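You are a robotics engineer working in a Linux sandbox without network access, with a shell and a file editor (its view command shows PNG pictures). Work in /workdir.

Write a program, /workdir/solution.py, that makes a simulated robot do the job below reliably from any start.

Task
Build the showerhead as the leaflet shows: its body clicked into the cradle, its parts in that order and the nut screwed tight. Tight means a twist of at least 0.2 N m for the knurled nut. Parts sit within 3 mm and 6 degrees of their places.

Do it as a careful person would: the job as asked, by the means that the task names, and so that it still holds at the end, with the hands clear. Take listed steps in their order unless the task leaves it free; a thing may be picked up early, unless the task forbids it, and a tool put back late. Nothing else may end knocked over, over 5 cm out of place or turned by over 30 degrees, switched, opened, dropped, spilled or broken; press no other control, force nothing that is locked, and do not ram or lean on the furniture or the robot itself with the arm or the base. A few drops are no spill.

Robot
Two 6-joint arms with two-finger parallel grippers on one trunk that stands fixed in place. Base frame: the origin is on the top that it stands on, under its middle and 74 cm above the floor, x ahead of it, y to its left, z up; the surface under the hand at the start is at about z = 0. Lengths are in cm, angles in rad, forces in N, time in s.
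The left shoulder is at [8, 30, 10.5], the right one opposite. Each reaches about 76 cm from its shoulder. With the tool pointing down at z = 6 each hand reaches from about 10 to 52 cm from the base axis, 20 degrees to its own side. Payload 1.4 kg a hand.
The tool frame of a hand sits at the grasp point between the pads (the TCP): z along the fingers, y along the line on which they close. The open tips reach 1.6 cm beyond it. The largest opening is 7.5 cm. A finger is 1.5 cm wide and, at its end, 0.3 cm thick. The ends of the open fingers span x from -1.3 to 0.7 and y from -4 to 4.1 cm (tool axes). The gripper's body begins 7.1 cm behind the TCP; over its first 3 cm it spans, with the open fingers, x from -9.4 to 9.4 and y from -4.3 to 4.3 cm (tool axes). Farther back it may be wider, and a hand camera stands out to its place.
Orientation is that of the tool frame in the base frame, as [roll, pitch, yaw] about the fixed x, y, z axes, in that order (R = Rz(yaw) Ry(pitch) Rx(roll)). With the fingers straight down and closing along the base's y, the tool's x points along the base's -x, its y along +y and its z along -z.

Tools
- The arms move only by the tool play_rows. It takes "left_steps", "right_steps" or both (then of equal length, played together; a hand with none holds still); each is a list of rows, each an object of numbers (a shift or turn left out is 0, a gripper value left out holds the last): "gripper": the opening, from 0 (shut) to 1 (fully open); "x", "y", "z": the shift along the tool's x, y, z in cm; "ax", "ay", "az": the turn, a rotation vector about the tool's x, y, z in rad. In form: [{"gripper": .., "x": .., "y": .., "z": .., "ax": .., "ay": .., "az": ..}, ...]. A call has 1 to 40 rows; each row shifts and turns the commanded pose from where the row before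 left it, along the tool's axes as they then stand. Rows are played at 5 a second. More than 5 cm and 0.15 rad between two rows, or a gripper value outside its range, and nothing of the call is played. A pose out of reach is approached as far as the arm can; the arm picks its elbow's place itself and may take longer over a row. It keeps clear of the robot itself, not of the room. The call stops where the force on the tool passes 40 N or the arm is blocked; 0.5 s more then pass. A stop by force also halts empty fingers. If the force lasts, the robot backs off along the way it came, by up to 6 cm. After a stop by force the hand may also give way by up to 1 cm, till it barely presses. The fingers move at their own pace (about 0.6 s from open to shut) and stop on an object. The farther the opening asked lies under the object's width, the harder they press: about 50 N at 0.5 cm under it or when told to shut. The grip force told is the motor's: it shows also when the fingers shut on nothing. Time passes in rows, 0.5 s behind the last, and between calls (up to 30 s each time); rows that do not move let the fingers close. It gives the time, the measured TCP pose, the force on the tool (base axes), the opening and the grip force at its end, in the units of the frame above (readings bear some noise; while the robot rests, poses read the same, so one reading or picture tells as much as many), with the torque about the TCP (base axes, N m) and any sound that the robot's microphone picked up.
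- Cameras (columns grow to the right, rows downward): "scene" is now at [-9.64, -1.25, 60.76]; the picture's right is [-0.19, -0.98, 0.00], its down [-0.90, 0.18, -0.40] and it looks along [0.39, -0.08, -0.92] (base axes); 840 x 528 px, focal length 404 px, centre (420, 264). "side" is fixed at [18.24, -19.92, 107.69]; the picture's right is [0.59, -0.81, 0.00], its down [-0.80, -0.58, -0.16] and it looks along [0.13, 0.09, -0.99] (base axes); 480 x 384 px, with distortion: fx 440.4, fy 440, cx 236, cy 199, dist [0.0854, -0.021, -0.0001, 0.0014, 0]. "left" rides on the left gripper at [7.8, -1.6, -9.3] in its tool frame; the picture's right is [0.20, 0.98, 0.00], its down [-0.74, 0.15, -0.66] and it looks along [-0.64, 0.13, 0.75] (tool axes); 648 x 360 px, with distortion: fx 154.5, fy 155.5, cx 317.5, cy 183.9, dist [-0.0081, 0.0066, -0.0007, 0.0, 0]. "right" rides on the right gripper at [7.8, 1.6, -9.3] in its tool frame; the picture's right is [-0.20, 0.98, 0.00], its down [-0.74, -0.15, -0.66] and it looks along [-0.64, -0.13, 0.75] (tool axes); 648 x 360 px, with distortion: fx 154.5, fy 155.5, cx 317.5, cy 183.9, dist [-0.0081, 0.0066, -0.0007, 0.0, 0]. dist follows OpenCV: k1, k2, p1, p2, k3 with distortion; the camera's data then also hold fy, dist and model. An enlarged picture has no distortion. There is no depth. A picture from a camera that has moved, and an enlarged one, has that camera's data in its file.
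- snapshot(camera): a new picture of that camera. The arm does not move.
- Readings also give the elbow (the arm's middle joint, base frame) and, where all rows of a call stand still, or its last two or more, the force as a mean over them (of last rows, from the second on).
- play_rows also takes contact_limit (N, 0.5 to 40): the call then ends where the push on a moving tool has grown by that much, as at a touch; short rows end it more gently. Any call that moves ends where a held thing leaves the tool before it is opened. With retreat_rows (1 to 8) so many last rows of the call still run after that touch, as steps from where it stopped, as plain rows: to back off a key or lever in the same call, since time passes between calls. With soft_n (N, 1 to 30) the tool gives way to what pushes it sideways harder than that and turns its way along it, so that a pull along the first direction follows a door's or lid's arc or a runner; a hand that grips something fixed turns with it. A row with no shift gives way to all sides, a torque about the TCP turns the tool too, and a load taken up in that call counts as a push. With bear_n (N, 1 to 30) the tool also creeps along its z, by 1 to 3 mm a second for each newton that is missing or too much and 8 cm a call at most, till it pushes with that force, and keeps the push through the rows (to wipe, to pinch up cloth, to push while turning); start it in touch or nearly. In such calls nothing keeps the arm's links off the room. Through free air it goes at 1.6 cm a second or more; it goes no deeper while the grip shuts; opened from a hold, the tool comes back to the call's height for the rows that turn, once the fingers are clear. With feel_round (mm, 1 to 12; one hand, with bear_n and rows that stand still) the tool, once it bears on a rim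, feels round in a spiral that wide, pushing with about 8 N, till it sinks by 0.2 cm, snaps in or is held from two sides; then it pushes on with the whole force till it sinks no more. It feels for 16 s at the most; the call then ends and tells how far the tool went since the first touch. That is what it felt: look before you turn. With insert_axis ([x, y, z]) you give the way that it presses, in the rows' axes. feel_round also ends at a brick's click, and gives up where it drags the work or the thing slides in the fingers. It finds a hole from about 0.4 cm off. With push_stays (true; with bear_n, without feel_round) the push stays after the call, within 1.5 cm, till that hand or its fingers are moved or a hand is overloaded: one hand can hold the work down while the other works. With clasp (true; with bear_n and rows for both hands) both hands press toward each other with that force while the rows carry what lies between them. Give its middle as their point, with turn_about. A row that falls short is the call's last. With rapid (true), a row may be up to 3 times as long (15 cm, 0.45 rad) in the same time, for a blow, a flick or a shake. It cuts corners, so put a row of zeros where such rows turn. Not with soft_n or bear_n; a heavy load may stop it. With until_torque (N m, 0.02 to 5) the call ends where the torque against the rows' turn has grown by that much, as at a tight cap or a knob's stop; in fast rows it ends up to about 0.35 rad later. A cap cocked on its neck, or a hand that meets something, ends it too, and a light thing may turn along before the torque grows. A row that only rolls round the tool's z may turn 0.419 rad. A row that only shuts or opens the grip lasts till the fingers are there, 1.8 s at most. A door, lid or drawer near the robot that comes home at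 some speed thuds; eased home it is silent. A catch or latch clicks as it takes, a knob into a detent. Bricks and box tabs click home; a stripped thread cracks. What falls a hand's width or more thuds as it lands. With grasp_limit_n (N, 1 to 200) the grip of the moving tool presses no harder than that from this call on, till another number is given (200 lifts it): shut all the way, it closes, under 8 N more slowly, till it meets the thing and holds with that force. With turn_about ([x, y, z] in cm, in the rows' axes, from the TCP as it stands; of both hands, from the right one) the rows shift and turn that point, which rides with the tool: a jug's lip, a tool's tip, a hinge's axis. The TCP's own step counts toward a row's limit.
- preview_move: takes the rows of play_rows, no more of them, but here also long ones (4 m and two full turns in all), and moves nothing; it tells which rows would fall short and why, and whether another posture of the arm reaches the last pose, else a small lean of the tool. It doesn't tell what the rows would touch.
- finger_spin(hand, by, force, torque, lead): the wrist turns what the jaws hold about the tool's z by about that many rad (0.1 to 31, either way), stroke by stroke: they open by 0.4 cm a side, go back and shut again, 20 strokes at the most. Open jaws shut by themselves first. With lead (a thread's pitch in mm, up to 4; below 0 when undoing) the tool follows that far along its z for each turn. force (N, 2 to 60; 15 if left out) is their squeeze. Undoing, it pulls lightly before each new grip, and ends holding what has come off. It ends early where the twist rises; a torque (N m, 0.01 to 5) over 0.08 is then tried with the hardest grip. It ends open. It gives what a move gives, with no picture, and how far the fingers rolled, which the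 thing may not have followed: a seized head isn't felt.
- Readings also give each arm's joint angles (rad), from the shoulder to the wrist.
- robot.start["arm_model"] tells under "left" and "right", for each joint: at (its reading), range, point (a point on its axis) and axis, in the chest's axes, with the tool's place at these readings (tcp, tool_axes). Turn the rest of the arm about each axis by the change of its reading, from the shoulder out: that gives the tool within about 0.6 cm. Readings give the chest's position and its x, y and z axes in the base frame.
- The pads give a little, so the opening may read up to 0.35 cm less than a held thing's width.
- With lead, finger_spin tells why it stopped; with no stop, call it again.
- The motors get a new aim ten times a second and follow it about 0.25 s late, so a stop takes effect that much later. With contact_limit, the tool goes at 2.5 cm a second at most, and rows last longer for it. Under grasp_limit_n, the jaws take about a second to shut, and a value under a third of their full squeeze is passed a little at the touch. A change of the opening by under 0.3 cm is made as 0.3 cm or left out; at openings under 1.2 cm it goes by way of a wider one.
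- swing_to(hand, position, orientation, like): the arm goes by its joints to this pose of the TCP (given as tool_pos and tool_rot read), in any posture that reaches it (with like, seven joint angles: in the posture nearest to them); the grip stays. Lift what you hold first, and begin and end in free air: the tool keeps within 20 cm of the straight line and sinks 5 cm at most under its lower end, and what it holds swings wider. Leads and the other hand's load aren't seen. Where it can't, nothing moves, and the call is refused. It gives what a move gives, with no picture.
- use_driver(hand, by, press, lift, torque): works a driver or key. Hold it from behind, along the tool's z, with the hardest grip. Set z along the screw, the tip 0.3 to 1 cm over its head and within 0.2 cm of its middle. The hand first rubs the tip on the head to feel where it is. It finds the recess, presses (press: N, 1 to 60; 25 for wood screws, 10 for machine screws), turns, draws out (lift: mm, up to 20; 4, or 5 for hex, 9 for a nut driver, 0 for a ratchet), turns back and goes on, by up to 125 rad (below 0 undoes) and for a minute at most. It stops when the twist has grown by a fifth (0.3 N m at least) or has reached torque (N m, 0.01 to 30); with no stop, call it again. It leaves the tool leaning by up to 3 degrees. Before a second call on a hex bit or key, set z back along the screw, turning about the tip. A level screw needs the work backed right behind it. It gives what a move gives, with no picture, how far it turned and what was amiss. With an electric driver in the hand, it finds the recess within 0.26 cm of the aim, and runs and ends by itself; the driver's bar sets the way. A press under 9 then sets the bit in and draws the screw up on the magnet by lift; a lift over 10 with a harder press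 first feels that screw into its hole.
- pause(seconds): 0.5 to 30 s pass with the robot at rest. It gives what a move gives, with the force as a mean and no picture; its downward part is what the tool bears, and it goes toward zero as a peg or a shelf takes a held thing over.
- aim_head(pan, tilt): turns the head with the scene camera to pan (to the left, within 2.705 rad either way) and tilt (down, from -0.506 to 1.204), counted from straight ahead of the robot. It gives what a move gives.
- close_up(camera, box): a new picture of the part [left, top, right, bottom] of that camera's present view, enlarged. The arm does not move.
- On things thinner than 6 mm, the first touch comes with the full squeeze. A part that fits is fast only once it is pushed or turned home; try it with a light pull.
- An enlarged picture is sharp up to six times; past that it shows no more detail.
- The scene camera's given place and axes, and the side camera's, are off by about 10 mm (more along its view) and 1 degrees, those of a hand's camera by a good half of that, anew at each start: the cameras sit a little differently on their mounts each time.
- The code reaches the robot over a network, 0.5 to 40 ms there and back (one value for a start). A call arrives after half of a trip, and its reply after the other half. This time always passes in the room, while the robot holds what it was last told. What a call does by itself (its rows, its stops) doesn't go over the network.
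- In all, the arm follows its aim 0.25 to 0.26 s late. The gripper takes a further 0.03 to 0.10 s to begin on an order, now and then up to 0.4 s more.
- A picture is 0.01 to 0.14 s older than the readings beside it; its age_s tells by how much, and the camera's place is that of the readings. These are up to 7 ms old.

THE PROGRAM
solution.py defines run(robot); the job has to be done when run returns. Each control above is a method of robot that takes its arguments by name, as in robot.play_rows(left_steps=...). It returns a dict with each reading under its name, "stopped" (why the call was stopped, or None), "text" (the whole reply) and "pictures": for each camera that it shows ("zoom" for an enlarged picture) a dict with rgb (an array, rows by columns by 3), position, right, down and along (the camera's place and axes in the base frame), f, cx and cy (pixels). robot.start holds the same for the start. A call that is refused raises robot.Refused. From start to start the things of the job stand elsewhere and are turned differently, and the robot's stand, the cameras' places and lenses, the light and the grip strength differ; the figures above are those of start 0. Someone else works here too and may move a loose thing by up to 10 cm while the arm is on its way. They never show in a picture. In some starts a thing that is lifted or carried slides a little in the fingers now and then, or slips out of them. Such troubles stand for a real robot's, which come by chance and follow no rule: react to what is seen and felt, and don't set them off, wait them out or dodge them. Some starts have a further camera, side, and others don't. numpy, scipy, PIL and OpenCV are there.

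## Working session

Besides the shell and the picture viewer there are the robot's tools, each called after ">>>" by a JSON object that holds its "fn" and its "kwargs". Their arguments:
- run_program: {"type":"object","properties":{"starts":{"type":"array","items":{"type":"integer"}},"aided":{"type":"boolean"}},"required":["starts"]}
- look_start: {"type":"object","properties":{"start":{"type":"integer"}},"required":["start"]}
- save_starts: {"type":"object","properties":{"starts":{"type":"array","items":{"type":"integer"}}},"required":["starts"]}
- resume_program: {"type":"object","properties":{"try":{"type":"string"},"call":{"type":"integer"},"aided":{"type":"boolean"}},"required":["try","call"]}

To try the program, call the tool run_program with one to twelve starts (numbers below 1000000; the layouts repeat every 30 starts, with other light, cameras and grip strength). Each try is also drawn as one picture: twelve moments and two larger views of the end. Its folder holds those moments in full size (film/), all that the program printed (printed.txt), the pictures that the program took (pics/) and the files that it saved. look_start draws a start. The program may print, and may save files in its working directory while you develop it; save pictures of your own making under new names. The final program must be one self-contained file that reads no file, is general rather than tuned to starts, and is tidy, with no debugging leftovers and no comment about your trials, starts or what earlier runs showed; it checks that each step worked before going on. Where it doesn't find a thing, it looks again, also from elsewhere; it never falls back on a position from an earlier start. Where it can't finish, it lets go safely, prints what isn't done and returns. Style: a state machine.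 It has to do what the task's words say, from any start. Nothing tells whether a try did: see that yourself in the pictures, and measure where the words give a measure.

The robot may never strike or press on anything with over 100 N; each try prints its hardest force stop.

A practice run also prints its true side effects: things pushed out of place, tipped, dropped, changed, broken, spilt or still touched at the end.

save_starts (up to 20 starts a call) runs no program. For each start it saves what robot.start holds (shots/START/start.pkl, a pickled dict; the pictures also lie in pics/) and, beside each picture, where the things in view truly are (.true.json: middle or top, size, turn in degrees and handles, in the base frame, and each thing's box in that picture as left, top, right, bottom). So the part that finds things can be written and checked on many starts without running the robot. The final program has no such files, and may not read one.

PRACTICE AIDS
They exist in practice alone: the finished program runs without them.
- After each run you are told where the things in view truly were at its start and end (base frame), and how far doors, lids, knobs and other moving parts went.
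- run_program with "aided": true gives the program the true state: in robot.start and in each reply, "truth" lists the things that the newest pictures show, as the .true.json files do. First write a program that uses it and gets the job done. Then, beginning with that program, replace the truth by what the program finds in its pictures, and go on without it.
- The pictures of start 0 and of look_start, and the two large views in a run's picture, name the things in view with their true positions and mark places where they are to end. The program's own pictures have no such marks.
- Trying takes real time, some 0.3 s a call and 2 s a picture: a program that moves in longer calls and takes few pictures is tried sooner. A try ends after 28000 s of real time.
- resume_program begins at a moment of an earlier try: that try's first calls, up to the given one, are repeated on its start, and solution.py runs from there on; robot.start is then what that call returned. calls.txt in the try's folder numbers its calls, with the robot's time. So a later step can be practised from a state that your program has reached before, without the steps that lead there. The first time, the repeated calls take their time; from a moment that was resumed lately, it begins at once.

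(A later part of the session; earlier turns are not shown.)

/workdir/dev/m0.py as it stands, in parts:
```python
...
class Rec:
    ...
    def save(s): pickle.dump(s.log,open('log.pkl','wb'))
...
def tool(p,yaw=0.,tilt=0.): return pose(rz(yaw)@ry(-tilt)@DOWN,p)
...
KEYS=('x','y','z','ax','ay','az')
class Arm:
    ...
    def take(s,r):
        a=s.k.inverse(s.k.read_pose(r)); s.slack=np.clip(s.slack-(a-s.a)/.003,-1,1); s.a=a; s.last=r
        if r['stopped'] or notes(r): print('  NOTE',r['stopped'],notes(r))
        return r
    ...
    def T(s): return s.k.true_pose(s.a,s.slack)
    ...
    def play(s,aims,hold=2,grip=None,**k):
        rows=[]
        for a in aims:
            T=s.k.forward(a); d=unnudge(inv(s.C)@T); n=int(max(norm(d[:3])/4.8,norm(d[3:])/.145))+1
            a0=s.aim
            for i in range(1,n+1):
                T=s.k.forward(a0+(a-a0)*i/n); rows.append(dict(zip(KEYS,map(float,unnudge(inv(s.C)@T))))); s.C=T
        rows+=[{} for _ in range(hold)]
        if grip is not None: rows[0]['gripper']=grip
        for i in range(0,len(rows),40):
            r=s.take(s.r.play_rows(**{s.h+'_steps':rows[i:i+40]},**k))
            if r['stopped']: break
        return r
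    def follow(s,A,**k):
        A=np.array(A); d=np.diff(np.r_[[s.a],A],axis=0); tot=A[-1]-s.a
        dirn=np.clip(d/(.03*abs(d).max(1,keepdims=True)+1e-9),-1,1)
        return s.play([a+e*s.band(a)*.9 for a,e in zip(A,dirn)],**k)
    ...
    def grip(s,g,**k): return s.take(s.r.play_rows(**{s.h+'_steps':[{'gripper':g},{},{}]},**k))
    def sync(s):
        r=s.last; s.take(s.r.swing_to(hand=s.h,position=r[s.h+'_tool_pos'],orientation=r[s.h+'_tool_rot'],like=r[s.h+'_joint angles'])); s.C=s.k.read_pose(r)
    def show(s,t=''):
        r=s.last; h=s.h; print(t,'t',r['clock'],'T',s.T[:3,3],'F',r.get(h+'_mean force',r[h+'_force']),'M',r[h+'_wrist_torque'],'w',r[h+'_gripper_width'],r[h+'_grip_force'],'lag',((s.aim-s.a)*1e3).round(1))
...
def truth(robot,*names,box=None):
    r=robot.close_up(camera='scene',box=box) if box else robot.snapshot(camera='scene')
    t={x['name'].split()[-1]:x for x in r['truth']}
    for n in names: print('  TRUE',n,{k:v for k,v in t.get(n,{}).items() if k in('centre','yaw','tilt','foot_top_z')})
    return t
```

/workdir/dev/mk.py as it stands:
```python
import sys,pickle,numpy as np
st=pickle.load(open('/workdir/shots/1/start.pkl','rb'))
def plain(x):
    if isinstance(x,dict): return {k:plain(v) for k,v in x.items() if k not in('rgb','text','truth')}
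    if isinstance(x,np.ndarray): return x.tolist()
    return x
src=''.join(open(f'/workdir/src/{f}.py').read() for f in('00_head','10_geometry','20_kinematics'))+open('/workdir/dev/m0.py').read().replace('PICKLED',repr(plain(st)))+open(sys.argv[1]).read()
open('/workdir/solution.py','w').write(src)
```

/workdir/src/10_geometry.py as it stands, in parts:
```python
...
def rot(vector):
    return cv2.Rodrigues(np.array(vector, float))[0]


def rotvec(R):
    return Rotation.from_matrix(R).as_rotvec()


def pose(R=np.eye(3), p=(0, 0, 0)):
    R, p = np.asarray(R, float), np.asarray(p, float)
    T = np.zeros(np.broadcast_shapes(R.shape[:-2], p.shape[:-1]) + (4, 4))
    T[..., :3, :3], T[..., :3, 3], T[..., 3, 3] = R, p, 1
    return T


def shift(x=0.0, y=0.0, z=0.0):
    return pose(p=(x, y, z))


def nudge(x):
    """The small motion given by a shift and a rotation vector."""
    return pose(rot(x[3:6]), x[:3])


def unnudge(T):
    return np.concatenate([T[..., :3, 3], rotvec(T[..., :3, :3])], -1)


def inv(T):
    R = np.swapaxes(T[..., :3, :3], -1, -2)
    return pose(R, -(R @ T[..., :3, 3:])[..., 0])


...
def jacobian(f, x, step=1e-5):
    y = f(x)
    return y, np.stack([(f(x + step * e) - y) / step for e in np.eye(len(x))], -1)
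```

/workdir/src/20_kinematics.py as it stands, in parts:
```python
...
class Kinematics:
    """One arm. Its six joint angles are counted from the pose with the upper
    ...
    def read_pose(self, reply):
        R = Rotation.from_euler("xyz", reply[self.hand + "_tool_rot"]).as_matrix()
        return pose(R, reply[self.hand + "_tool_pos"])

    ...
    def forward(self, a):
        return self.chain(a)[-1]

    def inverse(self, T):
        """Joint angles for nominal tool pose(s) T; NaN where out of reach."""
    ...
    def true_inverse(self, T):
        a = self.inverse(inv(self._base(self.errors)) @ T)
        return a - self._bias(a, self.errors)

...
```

View /workdir/start0/pics/000_scene.png

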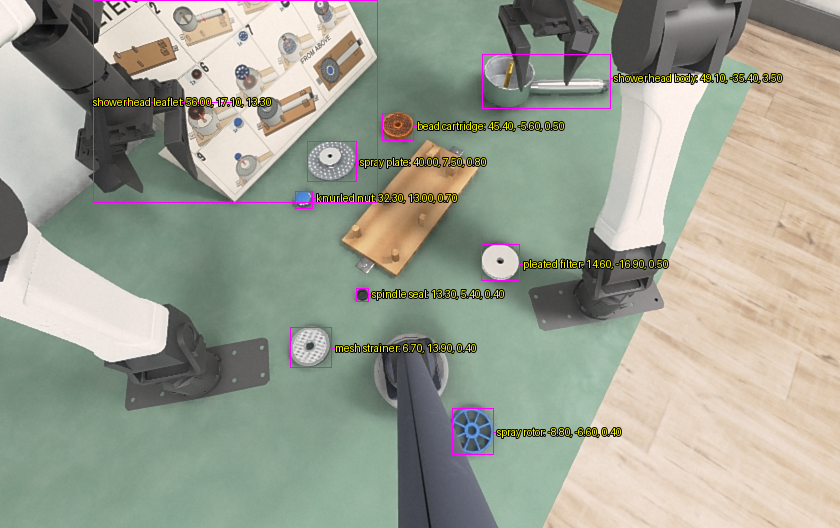

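```bash
cd /workdir; cat > dev/drift.py <<'E'
import pickle,numpy as np
for f in ('00_head','10_geometry','20_kinematics'): exec(open(f'/workdir/src/{f}.py').read())
np.set_printoptions(precision=2,suppress=True,linewidth=200)
start=pickle.load(open('shots/1/start.pkl','rb')); k=Kinematics('left',start)
L=pickle.load(open('runs/020_start1/log.pkl','rb'))
from scipy.linalg import expm
def step(v,mode):
    if mode=='after': return pose(rot(v[3:]),rot(v[3:])@v[:3])
    if mode=='twist':
        M=np.zeros((4,4)); M[:3,3]=v[:3]; w=v[3:]; M[:3,:3]=[[0,-w[2],w[1]],[w[2],0,-w[0]],[-w[1],w[0],0]]; return expm(M)
    return nudge(v)
for mode,dp,dr in (('n',9,9),('after',9,9),('twist',9,9),('n',2,3),('n',2,9),('n',1,3),('n',2,2),('n',3,4),('n',9,3)):
    C=None; out=[]; last=L[0][2]
    for n,kw,r in L[1:]:
        if n=='swing_to': C=k.read_pose(last)
        if n=='play_rows' and C is not None:
            for row in kw['left_steps']:
                v=np.array([row.get(q,0) for q in('x','y','z','ax','ay','az')]); v[:3]=v[:3].round(dp); v[3:]=v[3:].round(dr); C=C@step(v,mode)
            if r['stopped']: break
            if len(kw['left_steps'])>20: out.append((k.inverse(C)-k.inverse(k.read_pose(r)))*1e3)
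        if 'left_tool_pos' in r: last=r
    out=np.array(out); print(mode,dp,dr); print(out[1::6].round(1))
E
python dev/drift.py; cat runs/020_start1/printed.txt | cut -c1-250 | sed -n 1,30p
```

```text
n 9 9
[[  2.8 -23.3  15.4 -14.5   3.9  14.8]
 [ -1.3 -27.6  32.8 -29.    5.6  21. ]
 [ -4.6 -34.4  47.4 -38.9   5.2  24.4]
 [ -8.2 -37.5  53.9 -43.3   5.   28. ]]
after 9 9
[[  2.8 -29.1  22.7 -16.1   3.9  14.8]
 [  1.1 -46.6  55.4 -32.6   5.6  18.6]
 [  2.7 -65.7  81.2 -41.3   5.2  17.1]
 [  3.3 -82.5 102.5 -46.7   5.   16.5]]
twist 9 9
[[  2.8 -26.2  19.1 -15.3   3.9  14.8]
 [ -0.1 -37.2  44.3 -30.9   5.6  19.9]
 [ -1.  -50.2  64.7 -40.3   5.2  20.8]
 [ -2.6 -60.3  78.8 -45.3   5.   22.4]]
n 2 3
[[   5.3  -32.7   24.5  -25.2    3.5    9.4]
 [   7.   -58.3   59.4  -62.1    4.4    9.5]
 [   7.6  -83.5   90.4  -94.4    3.8    9.5]
 [  10.3 -106.6  115.8 -124.7    0.3    5.5]]
n 2 9
[[  5.2 -23.   12.4 -11.9   3.9  12.4]
 [  6.4 -24.4  17.3 -16.6   5.6  13.3]
 [  6.9 -27.2  20.5 -19.    5.2  12.8]
 [  8.1 -26.1  15.1 -15.7   5.   11.7]]
n 1 3
[[   2.   -36.5   -1.8    4.8    3.6   12.8]
 [  -5.9  -67.4  -27.    33.1    4.8   22.3]
 [  -9.8  -86.3  -57.6   56.2    4.9   26.9]
 [ -13.8 -125.5  -69.7   79.2    2.4   29.5]]
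n 2 2
[[  12.1  -25.8   18.7  -25.9  -11.2  -33. ]
 [  18.3  -39.2   40.9  -61.4  -23.2  -94.6]
 [  -6.2  -37.5   28.7  -55.9   24.7 -108.7]
 [  -7.7  -37.5   23.9  -58.4   27.1 -125.6]]
n 3 4
[[  2.8 -23.   15.1 -14.2   3.7  14.7]
 [ -1.1 -26.7  32.1 -28.4   4.9  20.5]
 [ -4.2 -32.9  46.4 -37.9   4.1  23.4]
 [ -7.8 -34.9  51.7 -41.2   4.2  26.7]]
n 9 3
[[   3.   -33.    27.4  -27.9    3.6   11.8]
 [  -0.9  -61.2   74.5  -74.5    4.7   17.3]
 [  -4.3  -89.9  116.3 -114.1    4.5   21.3]
 [  -6.7 -116.5  152.5 -151.8    1.8   22.4]]
back t 446.7 T [30.986  8.002  9.856] F [5.46, -4.25, 2.01] M [-0.01, 0.05, -0.03] w 3.95 0.0 lag [  5.7 -24.2  16.1 -13.1   2.   13.8]
shut t 448.9 T [30.987  8.013  9.846] F [4.93, -4.31, 1.88] M [0.09, 0.03, -0.06] w 2.7 15.8 lag [  5.4 -23.5  14.8 -12.5   2.1  11.1]
  TRUE nut {'centre': [31.0, 8.0, 8.7], 'yaw': 177.0, 'tilt': 0, 'foot_top_z': [8.0, 9.5]}
turned t 454.7 T [31.028  8.003  9.819] F [4.06, -4.25, 2.17] M [-0.01, -0.19, 0.06] w 2.7 16.4 lag [ -5.5 -22.3  15.8 -10.2   1.2 -18.7]
  TRUE nut {'centre': [31.0, 8.0, 8.7], 'yaw': -2.0, 'tilt': 0, 'foot_top_z': [7.9, 9.4]}
back t 462.3 T [31.008  8.089  9.848] F [5.2, -4.06, 1.78] M [0.02, 0.09, -0.05] w 3.88 0.0 lag [  2.8 -23.3  15.4 -14.5   3.9  14.8]
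shut t 464.2 T [31.033  8.069  9.843] F [4.42, -4.16, 1.35] M [0.09, 0.03, -0.1] w 2.7 16.4 lag [  2.9 -22.7  14.3 -12.    4.2  12.7]
  TRUE nut {'centre': [31.0, 8.0, 8.7], 'yaw': -2.0, 'tilt': 0, 'foot_top_z': [7.9, 9.4]}
turned t 470.0 T [31.019  7.994  9.84 ] F [3.95, -4.34, 1.62] M [-0.06, -0.1, 0.14] w 2.66 15.8 lag [ -7.5 -20.2  14.8  -8.9   6.  -18.6]
  TRUE nut {'centre': [31.0, 8.0, 8.6], 'yaw': 179.0, 'tilt': 0, 'foot_top_z': [7.9, 9.3]}
back t 477.8 T [30.954  8.059  9.866] F [4.83, -4.43, 1.75] M [0.01, 0.08, -0.06] w 3.88 0.1 lag [  2.8 -24.6  21.5 -20.6   5.6  21.9]
shut t 479.7 T [31.004  8.051  9.866] F [4.88, -4.25, 1.95] M [0.14, 0.05, -0.08] w 2.7 16.2 lag [  2.  -24.8  21.7 -20.5   5.8  13.7]
  TRUE nut {'centre': [31.0, 8.0, 8.6], 'yaw': 179.0, 'tilt': 0, 'foot_top_z': [7.9, 9.3]}
turned t 486.0 T [30.979  7.974  9.84 ] F [4.67, -4.9, 2.07] M [0.03, 0.11, 0.06] w 2.66 16.2 lag [ -7.1 -17.3  15.4 -11.4   7.8 -12. ]
  TRUE nut {'centre': [31.0, 8.0, 8.5], 'yaw': 1.0, 'tilt': 0, 'foot_top_z': [7.8, 9.3]}
back t 493.8 T [31.032  8.055  9.808] F [5.32, -4.31, 1.82] M [0.01, 0.11, -0.06] w 3.84 0.0 lag [  1.5 -26.9  26.  -22.9   5.5  22.3]
shut t 495.7 T [31.047  8.064  9.812] F [3.88, -3.81, 1.11] M [0.1, 0.04, -0.09] w 2.66 16.4 lag [  0.9 -25.9  24.7 -22.5   5.7  16.8]
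  TRUE nut {'centre': [31.0, 8.0, 8.5], 'yaw': 1.0, 'tilt': 0, 'foot_top_z': [7.8, 9.3]}
turned t 501.6 T [31.     7.934  9.788] F [3.96, -5.48, 1.85] M [-0.07, -0.14, 0.12] w 2.66 15.7 lag [ -7.  -22.1  23.5 -17.5   8.1 -16.1]
  TRUE nut {'centre': [31.0, 8.0, 8.5], 'yaw': -179.0, 'tilt': 0, 'foot_top_z': [7.8, 9.2]}
back t 509.3 T [31.121  8.104  9.96 ] F [5.19, -4.64, 1.81] M [0.04, 0.08, -0.05] w 3.84 0.1 lag [ -1.3 -27.6  32.8 -29.    5.6  21. ]
shut t 511.3 T [31.099  8.136  9.959] F [4.71, -4.23, 1.68] M [0.09, 0.12, -0.08] w 2.66 16.4 lag [ -2.  -25.1  29.  -27.8   6.7  17.8]
  TRUE nut {'centre': [31.0, 8.0, 8.5], 'yaw': -178.0, 'tilt': 0, 'foot_top_z': [7.8, 9.2]}
turned t 517.1 T [30.979  7.893  9.907] F [3.29, -4.71, 1.85] M [-0.06, -0.19, 0.09] w 2.66 16.3 lag [ -7.8 -22.4  29.2 -22.5  12.1 -18.2]
  TRUE nut {'centre': [31.0, 8.0, 8.4], 'yaw': 2.0, 'tilt': 0, 'foot_top_z': [7.7, 9.2]}
back t 524.8 T [31.204  8.085  9.817] F [5.46, -4.3, 1.98] M [0.05, 0.08, -0.06] w 3.84 0.0 lag [ -1.6 -37.5  43.8 -37.1   4.6  23.5]
shut t 526.8 T [31.152  8.138  9.87 ] F [5.41, -4.51, 1.83] M [0.12, 0.09, -0.09] w 2.66 16.2 lag [ -2.3 -31.1  37.2 -34.8   5.   19.1]
  TRUE nut {'centre': [31.0, 8.0, 8.4], 'yaw': 2.0, 'tilt': 0, 'foot_top_z': [7.7, 9.2]}
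turned t 532.5 T [30.973  7.894  9.795] F [3.14, -4.84, 1.68] M [-0.11, -0.24, 0.1] w 2.66 16.3 lag [ -9.3 -27.5  35.6 -30.8  15.6 -10.4]
  TRUE nut {'centre': [31.0, 8.0, 8.4], 'yaw': -179.0, 'tilt': 0, 'foot_top_z': [7.6, 9.1]}
```

```bash
cd /workdir; python - <<'E'
s=open('dev/m0.py').read()
s=s.replace("T=s.k.forward(a0+(a-a0)*i/n); rows.append(dict(zip(KEYS,map(float,unnudge(inv(s.C)@T))))); s.C=T",
"T=s.k.forward(a0+(a-a0)*i/n); v=unnudge(inv(s.C)@T); v=np.r_[v[:3].round(2),v[3:].round(4)]; rows.append(dict(zip(KEYS,map(float,v)))); s.C=s.C@nudge(v)")
open('dev/m0.py','w').write(s)
E
cat > dev/e13.py <<'E'
def pad(p,yaw,tilt): return tool(p,yaw,tilt)@shift(-.15,0,-1.05)
box=[350,170,450,260]; C=np.array([31.0,8.02])
def go(robot):
    L=Arm(robot,'left'); az=np.arctan2(C[1]-30,C[0]-6)
    v=L.k.read_pose(L.last)[:3,:3].T@[0,0,.8]; L.take(robot.play_rows(left_steps=[dict(zip('xyz',map(float,v))),{},{'gripper':.52},{},{}])); L.sync()
    z=8.0; span=1.6; at=lambda z,t:pad([*C,z+.8],az+t,0)
    def arc(z0,z1,t0,t1,step=.14,**k):
        n=int(abs(t1-t0)/step)+1
        return L.follow([L.k.true_inverse(at(z0+(z1-z0)*i/n,t0+(t1-t0)*i/n)) for i in range(1,n+1)],**k)
    t=0
    for i in range(20):
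        arc(z,z,t,span); L.show('back'); L.grip(0,grasp_limit_n=20); L.show('shut'); z=truth(robot,'nut',box=box)['nut']['centre'][2]-.72
        if i>=12: break
        r=arc(z,z-.06,span,-span); t=-span; L.show('turned'); z=truth(robot,'nut',box=box)['nut']['centre'][2]-.72
        if r['stopped']: break
        L.grip(.52)
    t=span
    for i in range(30):
        arc(z,z,t,t-.1); t-=.1; L.show('more'); print('   a6',L.a[5].round(3),L.last['left_wrist_torque']); truth(robot,'nut',box=box)
        if abs(L.last['left_wrist_torque'][2])>.3: break
E
python dev/mk.py dev/e13.py
```

```text
(no output)
```

>>> {"fn": "resume_program", "kwargs": {"try": "runs/019_start1", "call": 428, "aided": true}}

```text
start 1: the program crashed; ended at 441 s after 0 calls; force stops 0; side effects: sh nut is still touched; picture: runs/021_start1/film.png
truly, at the start (base frame, cm): mesh strainer middle [6.5, 16.2, 0.4], turned -173.0 degrees; pleated filter middle [54.2, 22.1, 0.5], turned -55.0 degrees; bead cartridge middle [15.3, -0.2, 0.5], turned -121.0 degrees; spray rotor middle [48.8, 32.8, 0.4], turned 5.0 degrees; spindle seal middle [22.6, 4.3, 0.4], turned 35.0 degrees; spray plate middle [46.2, 10.9, 0.8], turned -170.0 degrees; showerhead body middle [39.4, -31.3, 3.5], turned -145.0 degrees; knurled nut middle [41.8, -4.7, 0.7], turned 174.0 degrees; showerhead leaflet middle [65.5, -6.9, 13.3], turned -88.0 degrees
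truly, at the end (base frame, cm): spray plate middle [31.0, 8.0, 6.6], turned 174.0 degrees; showerhead body middle [31.0, 0.4, 4.7], turned -90.0 degrees; knurled nut middle [31.0, 8.0, 8.7], turned 177.0 degrees; showerhead leaflet middle [65.5, -6.9, 13.3], turned -88.0 degrees
Traceback (most recent call last):
KeyError: 'run'
```

```bash
cd /workdir; cat >> dev/m0.py <<'E'
def run(robot):
    robot=Rec(robot)
    try: go(robot)
    finally: robot.save()
E
python dev/mk.py dev/e13.py
```

```text
(no output)
```

>>> {"fn": "resume_program", "kwargs": {"try": "runs/019_start1", "call": 428, "aided": true}}

```text
start 1: the program ran to its end; ended at 681 s after 137 calls; force stops 0; side effects: sh nut is still touched; picture: runs/022_start1/film.png
truly, at the start (base frame, cm): mesh strainer middle [6.5, 16.2, 0.4], turned -173.0 degrees; pleated filter middle [54.2, 22.1, 0.5], turned -55.0 degrees; bead cartridge middle [15.3, -0.2, 0.5], turned -121.0 degrees; spray rotor middle [48.8, 32.8, 0.4], turned 5.0 degrees; spindle seal middle [22.6, 4.3, 0.4], turned 35.0 degrees; spray plate middle [46.2, 10.9, 0.8], turned -170.0 degrees; showerhead body middle [39.4, -31.3, 3.5], turned -145.0 degrees; knurled nut middle [41.8, -4.7, 0.7], turned 174.0 degrees; showerhead leaflet middle [65.5, -6.9, 13.3], turned -88.0 degrees
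truly, at the end (base frame, cm): spray plate middle [31.1, 8.0, 6.5], turned -115.0 degrees; showerhead body middle [31.0, 0.4, 4.7], turned -90.0 degrees; knurled nut middle [31.0, 8.0, 8.0], turned -163.0 degrees; showerhead leaflet middle [65.5, -6.9, 13.3], turned -88.0 degrees
3.  -14.   18.1 -16.7   3.2 -25. ]
   a6 -0.445 [0.09, 0.1, 0.1]
  TRUE nut {'centre': [31.0, 8.0, 8.0], 'yaw': -111.0, 'tilt': 0, 'foot_top_z': [7.3, 8.7]}
more t 671.2 T [30.957  7.881  9.311] F [6.2, -5.58, 3.84] M [0.08, 0.15, 0.06] w 2.66 16.5 lag [ -2.   -9.7  12.5 -12.    2.8 -18.9]
   a6 -0.54 [0.08, 0.15, 0.06]
  TRUE nut {'centre': [31.0, 8.0, 8.0], 'yaw': -117.0, 'tilt': 0, 'foot_top_z': [7.3, 8.7]}
more t 672.4 T [30.992  7.858  9.306] F [4.77, -3.3, 3.8] M [-0.14, -0.14, 0.1] w 2.66 16.4 lag [ -3.  -14.2  27.3 -20.9   1.8 -23.9]
   a6 -0.625 [-0.14, -0.14, 0.1]
  TRUE nut {'centre': [31.0, 8.0, 8.0], 'yaw': -123.0, 'tilt': 0, 'foot_top_z': [7.3, 8.7]}
more t 674.1 T [30.986  7.871  9.31 ] F [6.13, -5.45, 3.79] M [0.15, 0.03, 0.1] w 2.66 16.4 lag [ -2.8 -17.1  22.1 -20.2   3.6 -16.1]
   a6 -0.724 [0.15, 0.03, 0.1]
  TRUE nut {'centre': [31.0, 8.0, 8.0], 'yaw': -129.0, 'tilt': 0, 'foot_top_z': [7.3, 8.7]}
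more t 675.3 T [30.977  7.863  9.309] F [6.36, -4.56, 3.69] M [-0.07, -0.07, 0.11] w 2.66 16.1 lag [ -3.1 -20.1  26.2 -22.9   7.9 -25.7]
   a6 -0.805 [-0.07, -0.07, 0.11]
  TRUE nut {'centre': [31.0, 8.0, 8.0], 'yaw': -134.0, 'tilt': 0, 'foot_top_z': [7.3, 8.7]}
more t 676.5 T [30.937  7.864  9.298] F [5.4, -4.55, 3.73] M [-0.01, -0.15, 0.12] w 2.66 16.5 lag [ -2.9 -15.6  20.4 -16.9  -2.9 -27. ]
   a6 -0.896 [-0.01, -0.15, 0.12]
  TRUE nut {'centre': [31.0, 8.0, 8.0], 'yaw': -140.0, 'tilt': 0, 'foot_top_z': [7.3, 8.7]}
more t 677.6 T [30.944  7.871  9.296] F [5.63, -5.05, 3.67] M [0.09, -0.02, 0.08] w 2.66 16.5 lag [ -4.2 -17.1  22.8 -19.2   7.1 -22.5]
   a6 -0.993 [0.09, -0.02, 0.08]
  TRUE nut {'centre': [31.0, 8.0, 8.0], 'yaw': -146.0, 'tilt': 0, 'foot_top_z': [7.3, 8.7]}
more t 678.8 T [30.936  7.884  9.297] F [5.01, -5.03, 3.46] M [-0.1, -0.18, 0.14] w 2.66 16.2 lag [ -4.  -16.7  22.7 -18.7  16.1 -25.8]
   a6 -1.083 [-0.1, -0.18, 0.14]
  TRUE nut {'centre': [31.0, 8.0, 8.0], 'yaw': -151.0, 'tilt': 0, 'foot_top_z': [7.3, 8.7]}
more t 680.0 T [30.919  7.867  9.289] F [5.34, -4.05, 2.98] M [-0.18, -0.16, 0.11] w 2.66 16.6 lag [ -3.3 -19.3  25.9 -21.1   8.2 -28.4]
   a6 -1.175 [-0.18, -0.16, 0.11]
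  TRUE nut {'centre': [31.0, 8.0, 8.0], 'yaw': -157.0, 'tilt': 0, 'foot_top_z': [7.3, 8.7]}
more t 681.2 T [30.884  7.879  9.263] F [5.13, -4.9, 3.14] M [-0.1, -0.17, 0.07] w 2.66 16.6 lag [ -1.5 -18.4  24.1 -20.4   7.3 -26.3]
   a6 -1.273 [-0.1, -0.17, 0.07]
  TRUE nut {'centre': [31.0, 8.0, 8.0], 'yaw': -163.0, 'tilt': 0, 'foot_top_z': [7.3, 8.7]}
```

```bash
cd /workdir; cat runs/022_start1/printed.txt | grep -v '^   a6' | sed "s/'centre': //; s/'foot_top_z': //; s/'yaw': //" | sed -z 's/\n  TRUE/ |/g' | sed -E 's/ F \[[^]]*\]//; s/M \[[^,]*,[^,]*, /Mz /; s/lag \[ *[-0-9.]+ +[-0-9.]+ +[-0-9.]+ +[-0-9.]+ +[-0-9.]+/lag6/' | grep -v '^shut' | cut -c1-170
```

```text
back t 446.7 T [30.886  8.038  9.515] Mz -0.03] w 3.95 0.0 lag6  16.8]
turned t 454.6 T [31.003  7.972  9.472] Mz 0.08] w 2.7 16.3 lag6 -17.3] | nut {[31.0, 8.0, 8.7], -3.0, 'tilt': 0, [7.9, 9.4]}
back t 462.2 T [30.933  8.028  9.588] Mz -0.08] w 3.88 0.0 lag6  11.5]
turned t 470.0 T [30.987  7.972  9.565] Mz 0.08] w 2.7 16.4 lag6  -23.1] | nut {[31.0, 8.0, 8.6], 177.0, 'tilt': 0, [7.9, 9.3]}
back t 477.1 T [30.878  7.947  9.45 ] Mz -0.08] w 3.88 0.2 lag6  10.3]
turned t 485.3 T [31.02   7.998  9.398] Mz 0.07] w 2.7 16.8 lag6 -20.1] | nut {[31.0, 8.0, 8.5], -2.0, 'tilt': 0, [7.8, 9.3]}
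back t 492.8 T [30.901  7.95   9.375] Mz -0.07] w 3.88 0.1 lag6  13.6]
turned t 500.7 T [31.066  8.023  9.333] Mz 0.1] w 2.7 16.6 lag6 -22. ] | nut {[31.0, 8.0, 8.5], 178.0, 'tilt': 0, [7.8, 9.2]}
back t 507.6 T [30.856  8.085  9.372] Mz -0.05] w 3.88 0.1 lag6  14.9]
turned t 515.4 T [31.015  8.005  9.35 ] Mz 0.14] w 2.66 16.1 lag6 -19.1] | nut {[31.0, 8.0, 8.4], -2.0, 'tilt': 0, [7.7, 9.1]}
back t 522.9 T [30.888  8.024  9.294] Mz -0.03] w 3.88 0.1 lag6  14.6]
turned t 530.6 T [31.027  8.002  9.245] Mz 0.11] w 2.66 16.7 lag6 -19.1] | nut {[31.0, 8.0, 8.4], 179.0, 'tilt': 0, [7.6, 9.1]}
back t 537.8 T [30.905  7.904  9.319] Mz -0.08] w 3.88 0.2 lag6  13.8]
turned t 545.7 T [31.055  8.015  9.277] Mz 0.09] w 2.66 16.0 lag6 -16.3] | nut {[31.0, 8.0, 8.3], 1.0, 'tilt': 0, [7.6, 9.0]}
back t 553.2 T [30.915  8.048  9.18 ] Mz -0.04] w 3.88 0.1 lag6  17.3]
turned t 561.5 T [31.003  7.958  9.101] Mz 0.11] w 2.66 16.2 lag6 -17.3] | nut {[31.0, 8.0, 8.2], -179.0, 'tilt': 0, [7.5, 9.0]}
back t 568.6 T [30.963  8.032  9.068] Mz -0.05] w 3.88 0.1 lag6  16.6]
turned t 580.3 T [31.067  8.024  9.079] Mz 0.1] w 2.66 16.1 lag6 -20.6] | nut {[31.0, 8.0, 8.2], 7.0, 'tilt': 0, [7.4, 8.9]}
back t 587.5 T [31.057  8.014  9.062] Mz -0.07] w 3.88 0.0 lag6  19.3]
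turned t 599.2 T [31.018  7.951  9.137] Mz 0.11] w 2.7 16.2 lag6 -19.6] | nut {[31.0, 8.0, 8.1], -171.0, 'tilt': 0, [7.4, 8.8]}
back t 606.8 T [30.871  7.879  9.035] Mz -0.11] w 3.88 0.2 lag6  18.1]
turned t 618.5 T [31.007  7.92   9.158] Mz 0.12] w 2.66 16.5 lag6 -18.3] | nut {[31.0, 8.0, 8.0], 6.0, 'tilt': 0, [7.3, 8.8]}
back t 626.0 T [30.889  7.933  8.857] Mz -0.06] w 3.88 0.0 lag6  14.8]
turned t 633.5 T [31.107  8.096  8.842] Mz 0.11] w 3.61 16.3 lag6 -23.8] | nut {[31.0, 8.0, 8.0], 6.0, 'tilt': 0, [7.3, 8.8]}
back t 640.4 T [30.975  7.938  8.859] Mz -0.09] w 3.91 0.4 lag6  16.5]
  NOTE stopped in row 3 (left hand): the held thing left the tool; the commanded pose is now the measured one ['stopped in row 3 (left hand): the held thing left the tool
more t 643.5 T [31.04   8.113  9.375] Mz 0.06] w 2.66 16.2 lag6  -9.4] | nut {[31.0, 8.0, 8.0], 4.0, 'tilt': 0, [7.3, 8.8]}
more t 644.9 T [31.018  8.148  9.338] Mz 0.1] w 2.66 16.4 lag6 -24.3] | nut {[31.0, 8.0, 8.0], 0.0, 'tilt': 0, [7.3, 8.8]}
more t 646.3 T [30.989  8.194  9.328] Mz 0.12] w 2.66 16.1 lag6 -32.2] | nut {[31.0, 8.0, 8.0], -6.0, 'tilt': 0, [7.3, 8.8]}
more t 647.6 T [31.116  8.144  9.314] Mz 0.09] w 2.66 16.4 lag6 -26.2] | nut {[31.0, 8.0, 8.0], -12.0, 'tilt': 0, [7.3, 8.8]}
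more t 648.9 T [31.024  8.18   9.326] Mz 0.11] w 2.66 16.3 lag6 -26.2] | nut {[31.0, 8.0, 8.0], -18.0, 'tilt': 0, [7.3, 8.8]}
more t 650.2 T [31.1    8.114  9.307] Mz 0.07] w 2.66 16.2 lag6 -25.7] | nut {[31.0, 8.0, 8.0], -24.0, 'tilt': 0, [7.3, 8.8]}
more t 651.4 T [31.047  8.125  9.316] Mz 0.08] w 2.66 16.5 lag6 -24.7] | nut {[31.0, 8.0, 8.0], -30.0, 'tilt': 0, [7.3, 8.8]}
more t 652.6 T [31.087  8.093  9.305] Mz 0.1] w 2.66 16.4 lag6 -26.3] | nut {[31.0, 8.0, 8.0], -35.0, 'tilt': 0, [7.3, 8.8]}
more t 653.8 T [31.051  8.101  9.308] Mz 0.09] w 2.66 16.8 lag6 -26.7] | nut {[31.0, 8.0, 8.0], -41.0, 'tilt': 0, [7.3, 8.8]}
more t 655.0 T [31.082  8.068  9.339] Mz 0.08] w 2.66 15.9 lag6 -26.2] | nut {[31.0, 8.0, 8.0], -47.0, 'tilt': 0, [7.3, 8.8]}
more t 656.2 T [31.142  8.004  9.302] Mz 0.08] w 2.66 16.3 lag6 -24. ] | nut {[31.0, 8.0, 8.0], -53.0, 'tilt': 0, [7.3, 8.8]}
more t 657.9 T [31.138  8.02   9.301] Mz 0.07] w 2.66 16.2 lag6 -24.5] | nut {[31.0, 8.0, 8.0], -59.0, 'tilt': 0, [7.3, 8.8]}
more t 659.1 T [31.105  8.014  9.305] Mz 0.1] w 2.66 16.0 lag6 -28.3] | nut {[31.0, 8.0, 8.0], -64.0, 'tilt': 0, [7.3, 8.8]}
more t 660.2 T [31.023  8.037  9.336] Mz 0.09] w 2.66 16.4 lag6 -26.2] | nut {[31.0, 8.0, 8.0], -70.0, 'tilt': 0, [7.3, 8.7]}
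more t 661.4 T [31.095  7.954  9.307] Mz 0.05] w 2.66 16.5 lag6 -24.8] | nut {[31.0, 8.0, 8.0], -76.0, 'tilt': 0, [7.3, 8.7]}
more t 662.7 T [31.074  7.951  9.288] Mz 0.06] w 2.66 16.3 lag6 -25. ] | nut {[31.0, 8.0, 8.0], -82.0, 'tilt': 0, [7.3, 8.7]}
more t 663.9 T [31.066  7.94   9.295] Mz 0.1] w 2.66 16.5 lag6 -21.6] | nut {[31.0, 8.0, 8.0], -88.0, 'tilt': 0, [7.3, 8.7]}
more t 665.1 T [31.061  7.901  9.292] Mz 0.06] w 2.66 16.1 lag6 -23.9] | nut {[31.0, 8.0, 8.0], -94.0, 'tilt': 0, [7.3, 8.7]}
more t 666.9 T [31.012  7.922  9.324] Mz 0.11] w 2.66 16.3 lag6  -21.4] | nut {[31.0, 8.0, 8.0], -100.0, 'tilt': 0, [7.3, 8.7]}
more t 668.6 T [31.017  7.871  9.281] Mz 0.08] w 2.66 16.6 lag6 -20.4] | nut {[31.0, 8.0, 8.0], -106.0, 'tilt': 0, [7.3, 8.7]}
more t 669.8 T [30.991  7.873  9.317] Mz 0.1] w 2.66 16.0 lag6 -25. ] | nut {[31.0, 8.0, 8.0], -111.0, 'tilt': 0, [7.3, 8.7]}
more t 671.2 T [30.957  7.881  9.311] Mz 0.06] w 2.66 16.5 lag6 -18.9] | nut {[31.0, 8.0, 8.0], -117.0, 'tilt': 0, [7.3, 8.7]}
more t 672.4 T [30.992  7.858  9.306] Mz 0.1] w 2.66 16.4 lag6 -23.9] | nut {[31.0, 8.0, 8.0], -123.0, 'tilt': 0, [7.3, 8.7]}
more t 674.1 T [30.986  7.871  9.31 ] Mz 0.1] w 2.66 16.4 lag6 -16.1] | nut {[31.0, 8.0, 8.0], -129.0, 'tilt': 0, [7.3, 8.7]}
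more t 675.3 T [30.977  7.863  9.309] Mz 0.11] w 2.66 16.1 lag6 -25.7] | nut {[31.0, 8.0, 8.0], -134.0, 'tilt': 0, [7.3, 8.7]}
more t 676.5 T [30.937  7.864  9.298] Mz 0.12] w 2.66 16.5 lag6 -27. ] | nut {[31.0, 8.0, 8.0], -140.0, 'tilt': 0, [7.3, 8.7]}
more t 677.6 T [30.944  7.871  9.296] Mz 0.08] w 2.66 16.5 lag6 -22.5] | nut {[31.0, 8.0, 8.0], -146.0, 'tilt': 0, [7.3, 8.7]}
more t 678.8 T [30.936  7.884  9.297] Mz 0.14] w 2.66 16.2 lag6 -25.8] | nut {[31.0, 8.0, 8.0], -151.0, 'tilt': 0, [7.3, 8.7]}
more t 680.0 T [30.919  7.867  9.289] Mz 0.11] w 2.66 16.6 lag6 -28.4] | nut {[31.0, 8.0, 8.0], -157.0, 'tilt': 0, [7.3, 8.7]}
more t 681.2 T [30.884  7.879  9.263] Mz 0.07] w 2.66 16.6 lag6 -26.3] | nut {[31.0, 8.0, 8.0], -163.0, 'tilt': 0, [7.3, 8.7]}
```

```bash
cd /workdir; tail -2 runs/022_start1/calls.txt; cat > dev/e14.py <<'E'
def pad(p,yaw,tilt): return tool(p,yaw,tilt)@shift(-.15,0,-1.05)
box=[350,170,450,260]; C=np.array([31.0,8.02])
def go(robot):
    L=Arm(robot,'left'); az=np.arctan2(C[1]-30,C[0]-6)
    L.take(robot.play_rows(left_steps=[{'gripper':.52},{},{}])); L.sync()
    z=7.3; span=1.6; at=lambda z,t:pad([*C,z+.85],az+t,0)
    def arc(z0,z1,t0,t1,step=.14,**k):
        n=int(abs(t1-t0)/step)+1
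        return L.follow([L.k.true_inverse(at(z0+(z1-z0)*i/n,t0+(t1-t0)*i/n)) for i in range(1,n+1)],**k)
    t=-1.3
    for j in range(2):
        arc(z,z,t,span); L.show('back'); L.grip(0,grasp_limit_n=200); L.show('shut')
        t=span
        for i in range(30):
            r=arc(z,z,t,t-.1); t-=.1; L.show('more'); print('   a6',L.a[5].round(3),L.last['left_wrist_torque']); truth(robot,'nut','plate',box=box)
            if r['stopped'] or 'heard' in r['text']: return
        L.grip(.52)
E
python dev/mk.py dev/e14.py
cat > dev/pr2.sh <<'E'
d=${1:-$(ls -d /workdir/runs/* | tail -1)}
cat $d/printed.txt | grep -v '^   a6' | sed "s/'centre': //; s/'foot_top_z': //; s/'yaw': //" | sed -z 's/\n  TRUE/ |/g' | sed -E 's/ F \[[^]]*\]//; s/M \[[^,]*,[^,]*, /Mz /; s/lag \[ *[-0-9.]+ +[-0-9.]+ +[-0-9.]+ +[-0-9.]+ +[-0-9.]+/lag6/' | cut -c1-220
E
```

```text
564 681.2 s play_rows
565 681.2 s close_up
```

>>> {"fn": "resume_program", "kwargs": {"try": "runs/022_start1", "call": 564, "aided": true}}

```text
start 1: the program ran to its end; ended at 711 s after 38 calls; force stops 0; side effects: sh nut is still touched; picture: runs/023_start1/film.png
truly, at the start (base frame, cm): mesh strainer middle [6.5, 16.2, 0.4], turned -173.0 degrees; pleated filter middle [54.2, 22.1, 0.5], turned -55.0 degrees; bead cartridge middle [15.3, -0.2, 0.5], turned -121.0 degrees; spray rotor middle [48.8, 32.8, 0.4], turned 5.0 degrees; spindle seal middle [22.6, 4.3, 0.4], turned 35.0 degrees; spray plate middle [46.2, 10.9, 0.8], turned -170.0 degrees; showerhead body middle [39.4, -31.3, 3.5], turned -145.0 degrees; knurled nut middle [41.8, -4.7, 0.7], turned 174.0 degrees; showerhead leaflet middle [65.5, -6.9, 13.3], turned -88.0 degrees
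truly, at the end (base frame, cm): spray plate middle [31.0, 8.1, 6.5], turned -115.0 degrees; showerhead body middle [31.0, 0.4, 4.7], turned -90.0 degrees; knurled nut middle [31.0, 8.0, 8.0], turned 161.0 degrees; showerhead leaflet middle [65.5, -6.9, 13.3], turned -88.0 degrees
centre': [31.0, 8.0, 8.0], 'yaw': 162.0, 'tilt': 0, 'foot_top_z': [7.3, 8.7]}
  TRUE plate {'centre': [31.0, 8.1, 6.5], 'yaw': -115.0, 'tilt': 0, 'foot_top_z': [5.7, 7.3]}
more t 704.2 T [31.334  7.969  9.006] F [-5.45, 4.82, -0.08] M [0.12, 0.14, 0.67] w 2.62 53.7 lag [-15.2  15.6 -20.8  19.1  -1.  -84.9]
   a6 0.411 [0.12, 0.14, 0.67]
  TRUE nut {'centre': [31.0, 8.0, 8.0], 'yaw': 161.0, 'tilt': 0, 'foot_top_z': [7.3, 8.7]}
  TRUE plate {'centre': [31.0, 8.1, 6.5], 'yaw': -115.0, 'tilt': 0, 'foot_top_z': [5.7, 7.3]}
more t 705.4 T [31.47   7.857  8.993] F [-4.76, 3.96, 0.05] M [0.14, 0.07, 0.25] w 2.58 54.0 lag [ -9.7   7.9 -19.2  30.6   0.3 -36.4]
   a6 0.274 [0.14, 0.07, 0.25]
  TRUE nut {'centre': [31.0, 8.0, 8.0], 'yaw': 161.0, 'tilt': 0, 'foot_top_z': [7.3, 8.7]}
  TRUE plate {'centre': [31.0, 8.1, 6.5], 'yaw': -115.0, 'tilt': 0, 'foot_top_z': [5.7, 7.3]}
more t 706.6 T [31.553  7.72   9.015] F [-4.32, 3.88, -0.1] M [0.21, 0.08, 0.41] w 2.58 53.5 lag [-10.2   5.3 -18.9  36.5  -0.2 -50.8]
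   a6 0.2 [0.21, 0.08, 0.41]
  TRUE nut {'centre': [31.0, 8.0, 8.0], 'yaw': 161.0, 'tilt': 0, 'foot_top_z': [7.3, 8.7]}
  TRUE plate {'centre': [31.0, 8.1, 6.5], 'yaw': -115.0, 'tilt': 0, 'foot_top_z': [5.7, 7.3]}
more t 707.8 T [31.608  7.64   9.034] F [-4.31, 4.11, -1.15] M [0.15, 0.1, 0.56] w 2.55 54.0 lag [-11.8   4.8 -19.6  41.5  -7.5 -63.3]
   a6 0.124 [0.15, 0.1, 0.56]
  TRUE nut {'centre': [31.0, 8.0, 8.0], 'yaw': 161.0, 'tilt': 0, 'foot_top_z': [7.3, 8.7]}
  TRUE plate {'centre': [31.0, 8.1, 6.5], 'yaw': -115.0, 'tilt': 0, 'foot_top_z': [5.7, 7.3]}
more t 709.0 T [31.681  7.412  9.03 ] F [-3.39, 3.76, -0.17] M [0.12, -0.01, -0.02] w 2.36 53.9 lag [ -2.    6.3 -19.9  51.5  -1.1  -9. ]
   a6 -0.018 [0.12, -0.01, -0.02]
  TRUE nut {'centre': [31.0, 8.0, 8.0], 'yaw': 161.0, 'tilt': 0, 'foot_top_z': [7.3, 8.7]}
  TRUE plate {'centre': [31.0, 8.1, 6.5], 'yaw': -115.0, 'tilt': 0, 'foot_top_z': [5.7, 7.3]}
  NOTE stopped in row 3 (left hand): the held thing left the tool; the commanded pose is now the measured one ['stopped in row 3 (left hand): the held thing left the tool; the commanded pose is now the measured one']
more t 710.5 T [32.386  6.681  9.264] F [-3.55, 2.58, -1.97] M [0.01, 0.0, -0.01] w 0.0 41.1 lag [ -5.4   7.8  -3.8  76.6  15.3 -16.8]
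   a6 -0.098 [0.01, 0.0, -0.01]
  TRUE nut {'centre': [31.0, 8.0, 8.0], 'yaw': 161.0, 'tilt': 0, 'foot_top_z': [7.3, 8.7]}
  TRUE plate {'centre': [31.0, 8.1, 6.5], 'yaw': -115.0, 'tilt': 0, 'foot_top_z': [5.7, 7.3]}
```

```bash
cd /workdir; bash dev/pr2.sh
```

```text
back t 688.6 T [31.084  7.886  8.992] Mz -0.08] w 3.84 0.0 lag6  12.5]
shut t 690.0 T [30.952  7.973  8.982] Mz -0.06] w 2.66 53.5 lag6   9.3]
more t 691.1 T [30.955  8.06   8.941] Mz 0.11] w 2.66 54.6 lag6 -16.4] | nut {[31.0, 8.0, 8.0], -168.0, 'tilt': 0, [7.3, 8.7]} | plate {[31.0, 8.1, 6.5], -115.0, 'tilt': 0, [5.7, 7.3]}
more t 692.3 T [30.934  8.08   8.935] Mz 0.22] w 2.66 53.9 lag6  -28.8] | nut {[31.0, 8.0, 8.0], -173.0, 'tilt': 0, [7.3, 8.7]} | plate {[31.0, 8.1, 6.5], -115.0, 'tilt': 0, [5.7, 7.3]}
more t 693.5 T [30.991  8.143  8.926] Mz 0.31] w 2.66 53.9 lag6 -33.5] | nut {[31.0, 8.0, 8.0], -178.0, 'tilt': 0, [7.3, 8.7]} | plate {[31.0, 8.1, 6.5], -115.0, 'tilt': 0, [5.7, 7.3]}
more t 694.6 T [30.954  8.101  8.93 ] Mz 0.39] w 2.66 54.6 lag6  -42.2] | nut {[31.0, 8.0, 8.0], 177.0, 'tilt': 0, [7.3, 8.7]} | plate {[31.0, 8.1, 6.5], -115.0, 'tilt': 0, [5.7, 7.3]}
more t 695.8 T [31.014  8.057  8.934] Mz 0.5] w 2.66 54.1 lag6 -57.9] | nut {[31.0, 8.0, 8.0], 172.0, 'tilt': 0, [7.3, 8.7]} | plate {[31.0, 8.1, 6.5], -115.0, 'tilt': 0, [5.7, 7.3]}
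more t 697.1 T [30.954  8.08   8.95 ] Mz 0.49] w 2.66 53.9 lag6  -63.5] | nut {[31.0, 8.0, 8.0], 167.0, 'tilt': 0, [7.3, 8.7]} | plate {[31.0, 8.1, 6.5], -115.0, 'tilt': 0, [5.7, 7.3]}
more t 698.3 T [31.025  8.045  8.935] Mz 0.56] w 2.66 54.2 lag6 -66.2] | nut {[31.0, 8.0, 8.0], 162.0, 'tilt': 0, [7.3, 8.7]} | plate {[31.0, 8.1, 6.5], -115.0, 'tilt': 0, [5.7, 7.3]}
more t 699.5 T [31.12   8.072  8.942] Mz 0.44] w 2.66 54.1 lag6 -56.4] | nut {[31.0, 8.0, 8.0], 162.0, 'tilt': 0, [7.3, 8.7]} | plate {[31.0, 8.1, 6.5], -115.0, 'tilt': 0, [5.7, 7.3]}
more t 700.7 T [31.206  8.061  8.948] Mz 0.22] w 2.62 54.2 lag6 -36.7] | nut {[31.0, 8.0, 8.0], 162.0, 'tilt': 0, [7.3, 8.7]} | plate {[31.0, 8.1, 6.5], -115.0, 'tilt': 0, [5.7, 7.3]}
more t 701.9 T [31.211  8.057  8.968] Mz 0.46] w 2.58 54.5 lag6 -57.9] | nut {[31.0, 8.0, 8.0], 162.0, 'tilt': 0, [7.3, 8.7]} | plate {[31.0, 8.1, 6.5], -115.0, 'tilt': 0, [5.7, 7.3]}
more t 703.0 T [31.256  8.037  8.969] Mz 0.79] w 2.62 53.7 lag6 -90.8] | nut {[31.0, 8.0, 8.0], 162.0, 'tilt': 0, [7.3, 8.7]} | plate {[31.0, 8.1, 6.5], -115.0, 'tilt': 0, [5.7, 7.3]}
more t 704.2 T [31.334  7.969  9.006] Mz 0.67] w 2.62 53.7 lag6  -84.9] | nut {[31.0, 8.0, 8.0], 161.0, 'tilt': 0, [7.3, 8.7]} | plate {[31.0, 8.1, 6.5], -115.0, 'tilt': 0, [5.7, 7.3]}
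more t 705.4 T [31.47   7.857  8.993] Mz 0.25] w 2.58 54.0 lag6 -36.4] | nut {[31.0, 8.0, 8.0], 161.0, 'tilt': 0, [7.3, 8.7]} | plate {[31.0, 8.1, 6.5], -115.0, 'tilt': 0, [5.7, 7.3]}
more t 706.6 T [31.553  7.72   9.015] Mz 0.41] w 2.58 53.5 lag6 -50.8] | nut {[31.0, 8.0, 8.0], 161.0, 'tilt': 0, [7.3, 8.7]} | plate {[31.0, 8.1, 6.5], -115.0, 'tilt': 0, [5.7, 7.3]}
more t 707.8 T [31.608  7.64   9.034] Mz 0.56] w 2.55 54.0 lag6 -63.3] | nut {[31.0, 8.0, 8.0], 161.0, 'tilt': 0, [7.3, 8.7]} | plate {[31.0, 8.1, 6.5], -115.0, 'tilt': 0, [5.7, 7.3]}
more t 709.0 T [31.681  7.412  9.03 ] Mz -0.02] w 2.36 53.9 lag6  -9. ] | nut {[31.0, 8.0, 8.0], 161.0, 'tilt': 0, [7.3, 8.7]} | plate {[31.0, 8.1, 6.5], -115.0, 'tilt': 0, [5.7, 7.3]}
  NOTE stopped in row 3 (left hand): the held thing left the tool; the commanded pose is now the measured one ['stopped in row 3 (left hand): the held thing left the tool; the commanded pose is now the measured one']
more t 710.5 T [32.386  6.681  9.264] Mz -0.01] w 0.0 41.1 lag6 -16.8] | nut {[31.0, 8.0, 8.0], 161.0, 'tilt': 0, [7.3, 8.7]} | plate {[31.0, 8.1, 6.5], -115.0, 'tilt': 0, [5.7, 7.3]}
```

```bash
cd /workdir; cat > dev/stiff.py <<'E'
import pickle,numpy as np
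for f in ('00_head','10_geometry','20_kinematics'): exec(open(f'/workdir/src/{f}.py').read())
np.set_printoptions(precision=3,suppress=True,linewidth=200)
start=pickle.load(open('shots/1/start.pkl','rb'))
import glob
X=[];Y=[]
for run in sorted(glob.glob('runs/0*_start1')):
  try: L=pickle.load(open(run+'/log.pkl','rb'))
  except: continue
  for h in('left','right'):
    k=Kinematics(h,start); C=None; last=L[0][2]; cnt=0
    if last['clock']==0: C=k.read_pose(last)
    for n,kw,r in L[1:]:
        if n=='swing_to' and kw['hand']==h: C=pose(Rotation.from_euler('xyz',kw['orientation']).as_matrix(),kw['position'])
        if n in('finger_spin',) or (n=='play_rows' and (r['stopped'] or 'out of reach' in r['text'] or set(kw)-{'left_steps','right_steps','grasp_limit_n'})): C=None
        if n=='play_rows' and C is not None and h+'_steps' in kw:
            for row in kw[h+'_steps']:
                v=np.array([row.get(q,0) for q in('x','y','z','ax','ay','az')]); v[:3]=v[:3].round(2); C=C@nudge(v)
            a=k.inverse(k.read_pose(r)); T=k.forward(a)
            _,J=jacobian(lambda a:np.r_[k.forward(a)[:3,3]/100,rotvec(k.forward(a)[:3,:3]@T[:3,:3].T)],a)
            w=np.r_[r.get(h+'_mean force',r[h+'_force']),r[h+'_wrist_torque']]
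            X.append(k.inverse(C)-a); Y.append(-J.T@w)
        if 'left_tool_pos' in r: last=r
X=np.array(X);Y=np.array(Y); ok=np.isfinite(X).all(1); X=X[ok];Y=Y[ok]; print(len(X))
for j in range(6):
    w=np.ones(len(X))
    for _ in range(10):
        c=np.polyfit(X[:,j],Y[:,j],1,w=w); e=Y[:,j]-np.polyval(c,X[:,j]); w=1/np.sqrt(1+(e/(1.5*np.median(abs(e))))**2)
    big=np.argsort(-abs(X[:,j]))[:6]
    print(j,c,np.median(abs(e)),X[big,j],Y[big,j])
E
python dev/stiff.py; ls runs/009_start1/pics | head -40; ls runs/012_start1/pics | wc -l; ls runs/016_start1/pics runs/017_start1/pics runs/019_start1/pics | grep -c png
```

```text
750
0 [31.616 -0.02 ] 0.08878327068140829 [-0.015 -0.015 -0.012 -0.012  0.012 -0.011] [-0.807 -0.698 -0.656 -0.319  0.196 -0.465]
1 [-1.424  0.083] 0.7419024296357266 [0.086 0.077 0.072 0.064 0.061 0.058] [5.045 7.012 4.042 6.499 2.983 2.813]
2 [93.436 -0.016] 0.5465689514852135 [0.066 0.065 0.062 0.057 0.052 0.051] [5.433 5.234 4.865 4.682 4.247 0.056]
3 [-21.016  -0.16 ] 0.8674121916375752 [-0.101 -0.095 -0.093 -0.084 -0.074 -0.073] [-0.204  0.182 -0.01   0.226  0.231  0.535]
4 [ 3.833 -0.025] 0.07956255301709375 [ 0.029  0.028 -0.026 -0.026 -0.025 -0.024] [ 0.204 -0.085 -0.616 -0.573 -0.579  0.092]
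5 [4.603 0.008] 0.03523558605243084 [-0.091 -0.085 -0.066 -0.063 -0.063 -0.058] [-0.6   -0.524 -0.269 -0.208 -0.51  -0.267]
000_left.json
000_left.png
000_right.json
000_right.png
000_scene.json
000_scene.png
000_side.json
000_side.png
003_zoom.json
003_zoom.png
004_zoom.json
004_zoom.png
005_zoom.json
005_zoom.png
007_zoom.json
007_zoom.png
008_zoom.json
008_zoom.png
009_zoom.json
009_zoom.png
012_zoom.json
012_zoom.png
013_zoom.json
013_zoom.png
014_zoom.json
014_zoom.png
016_zoom.json
016_zoom.png
017_zoom.json
017_zoom.png
018_zoom.json
018_zoom.png
020_zoom.json
020_zoom.png
021_zoom.json
021_zoom.png
022_zoom.json
022_zoom.png
025_zoom.json
025_zoom.png
42
174
```

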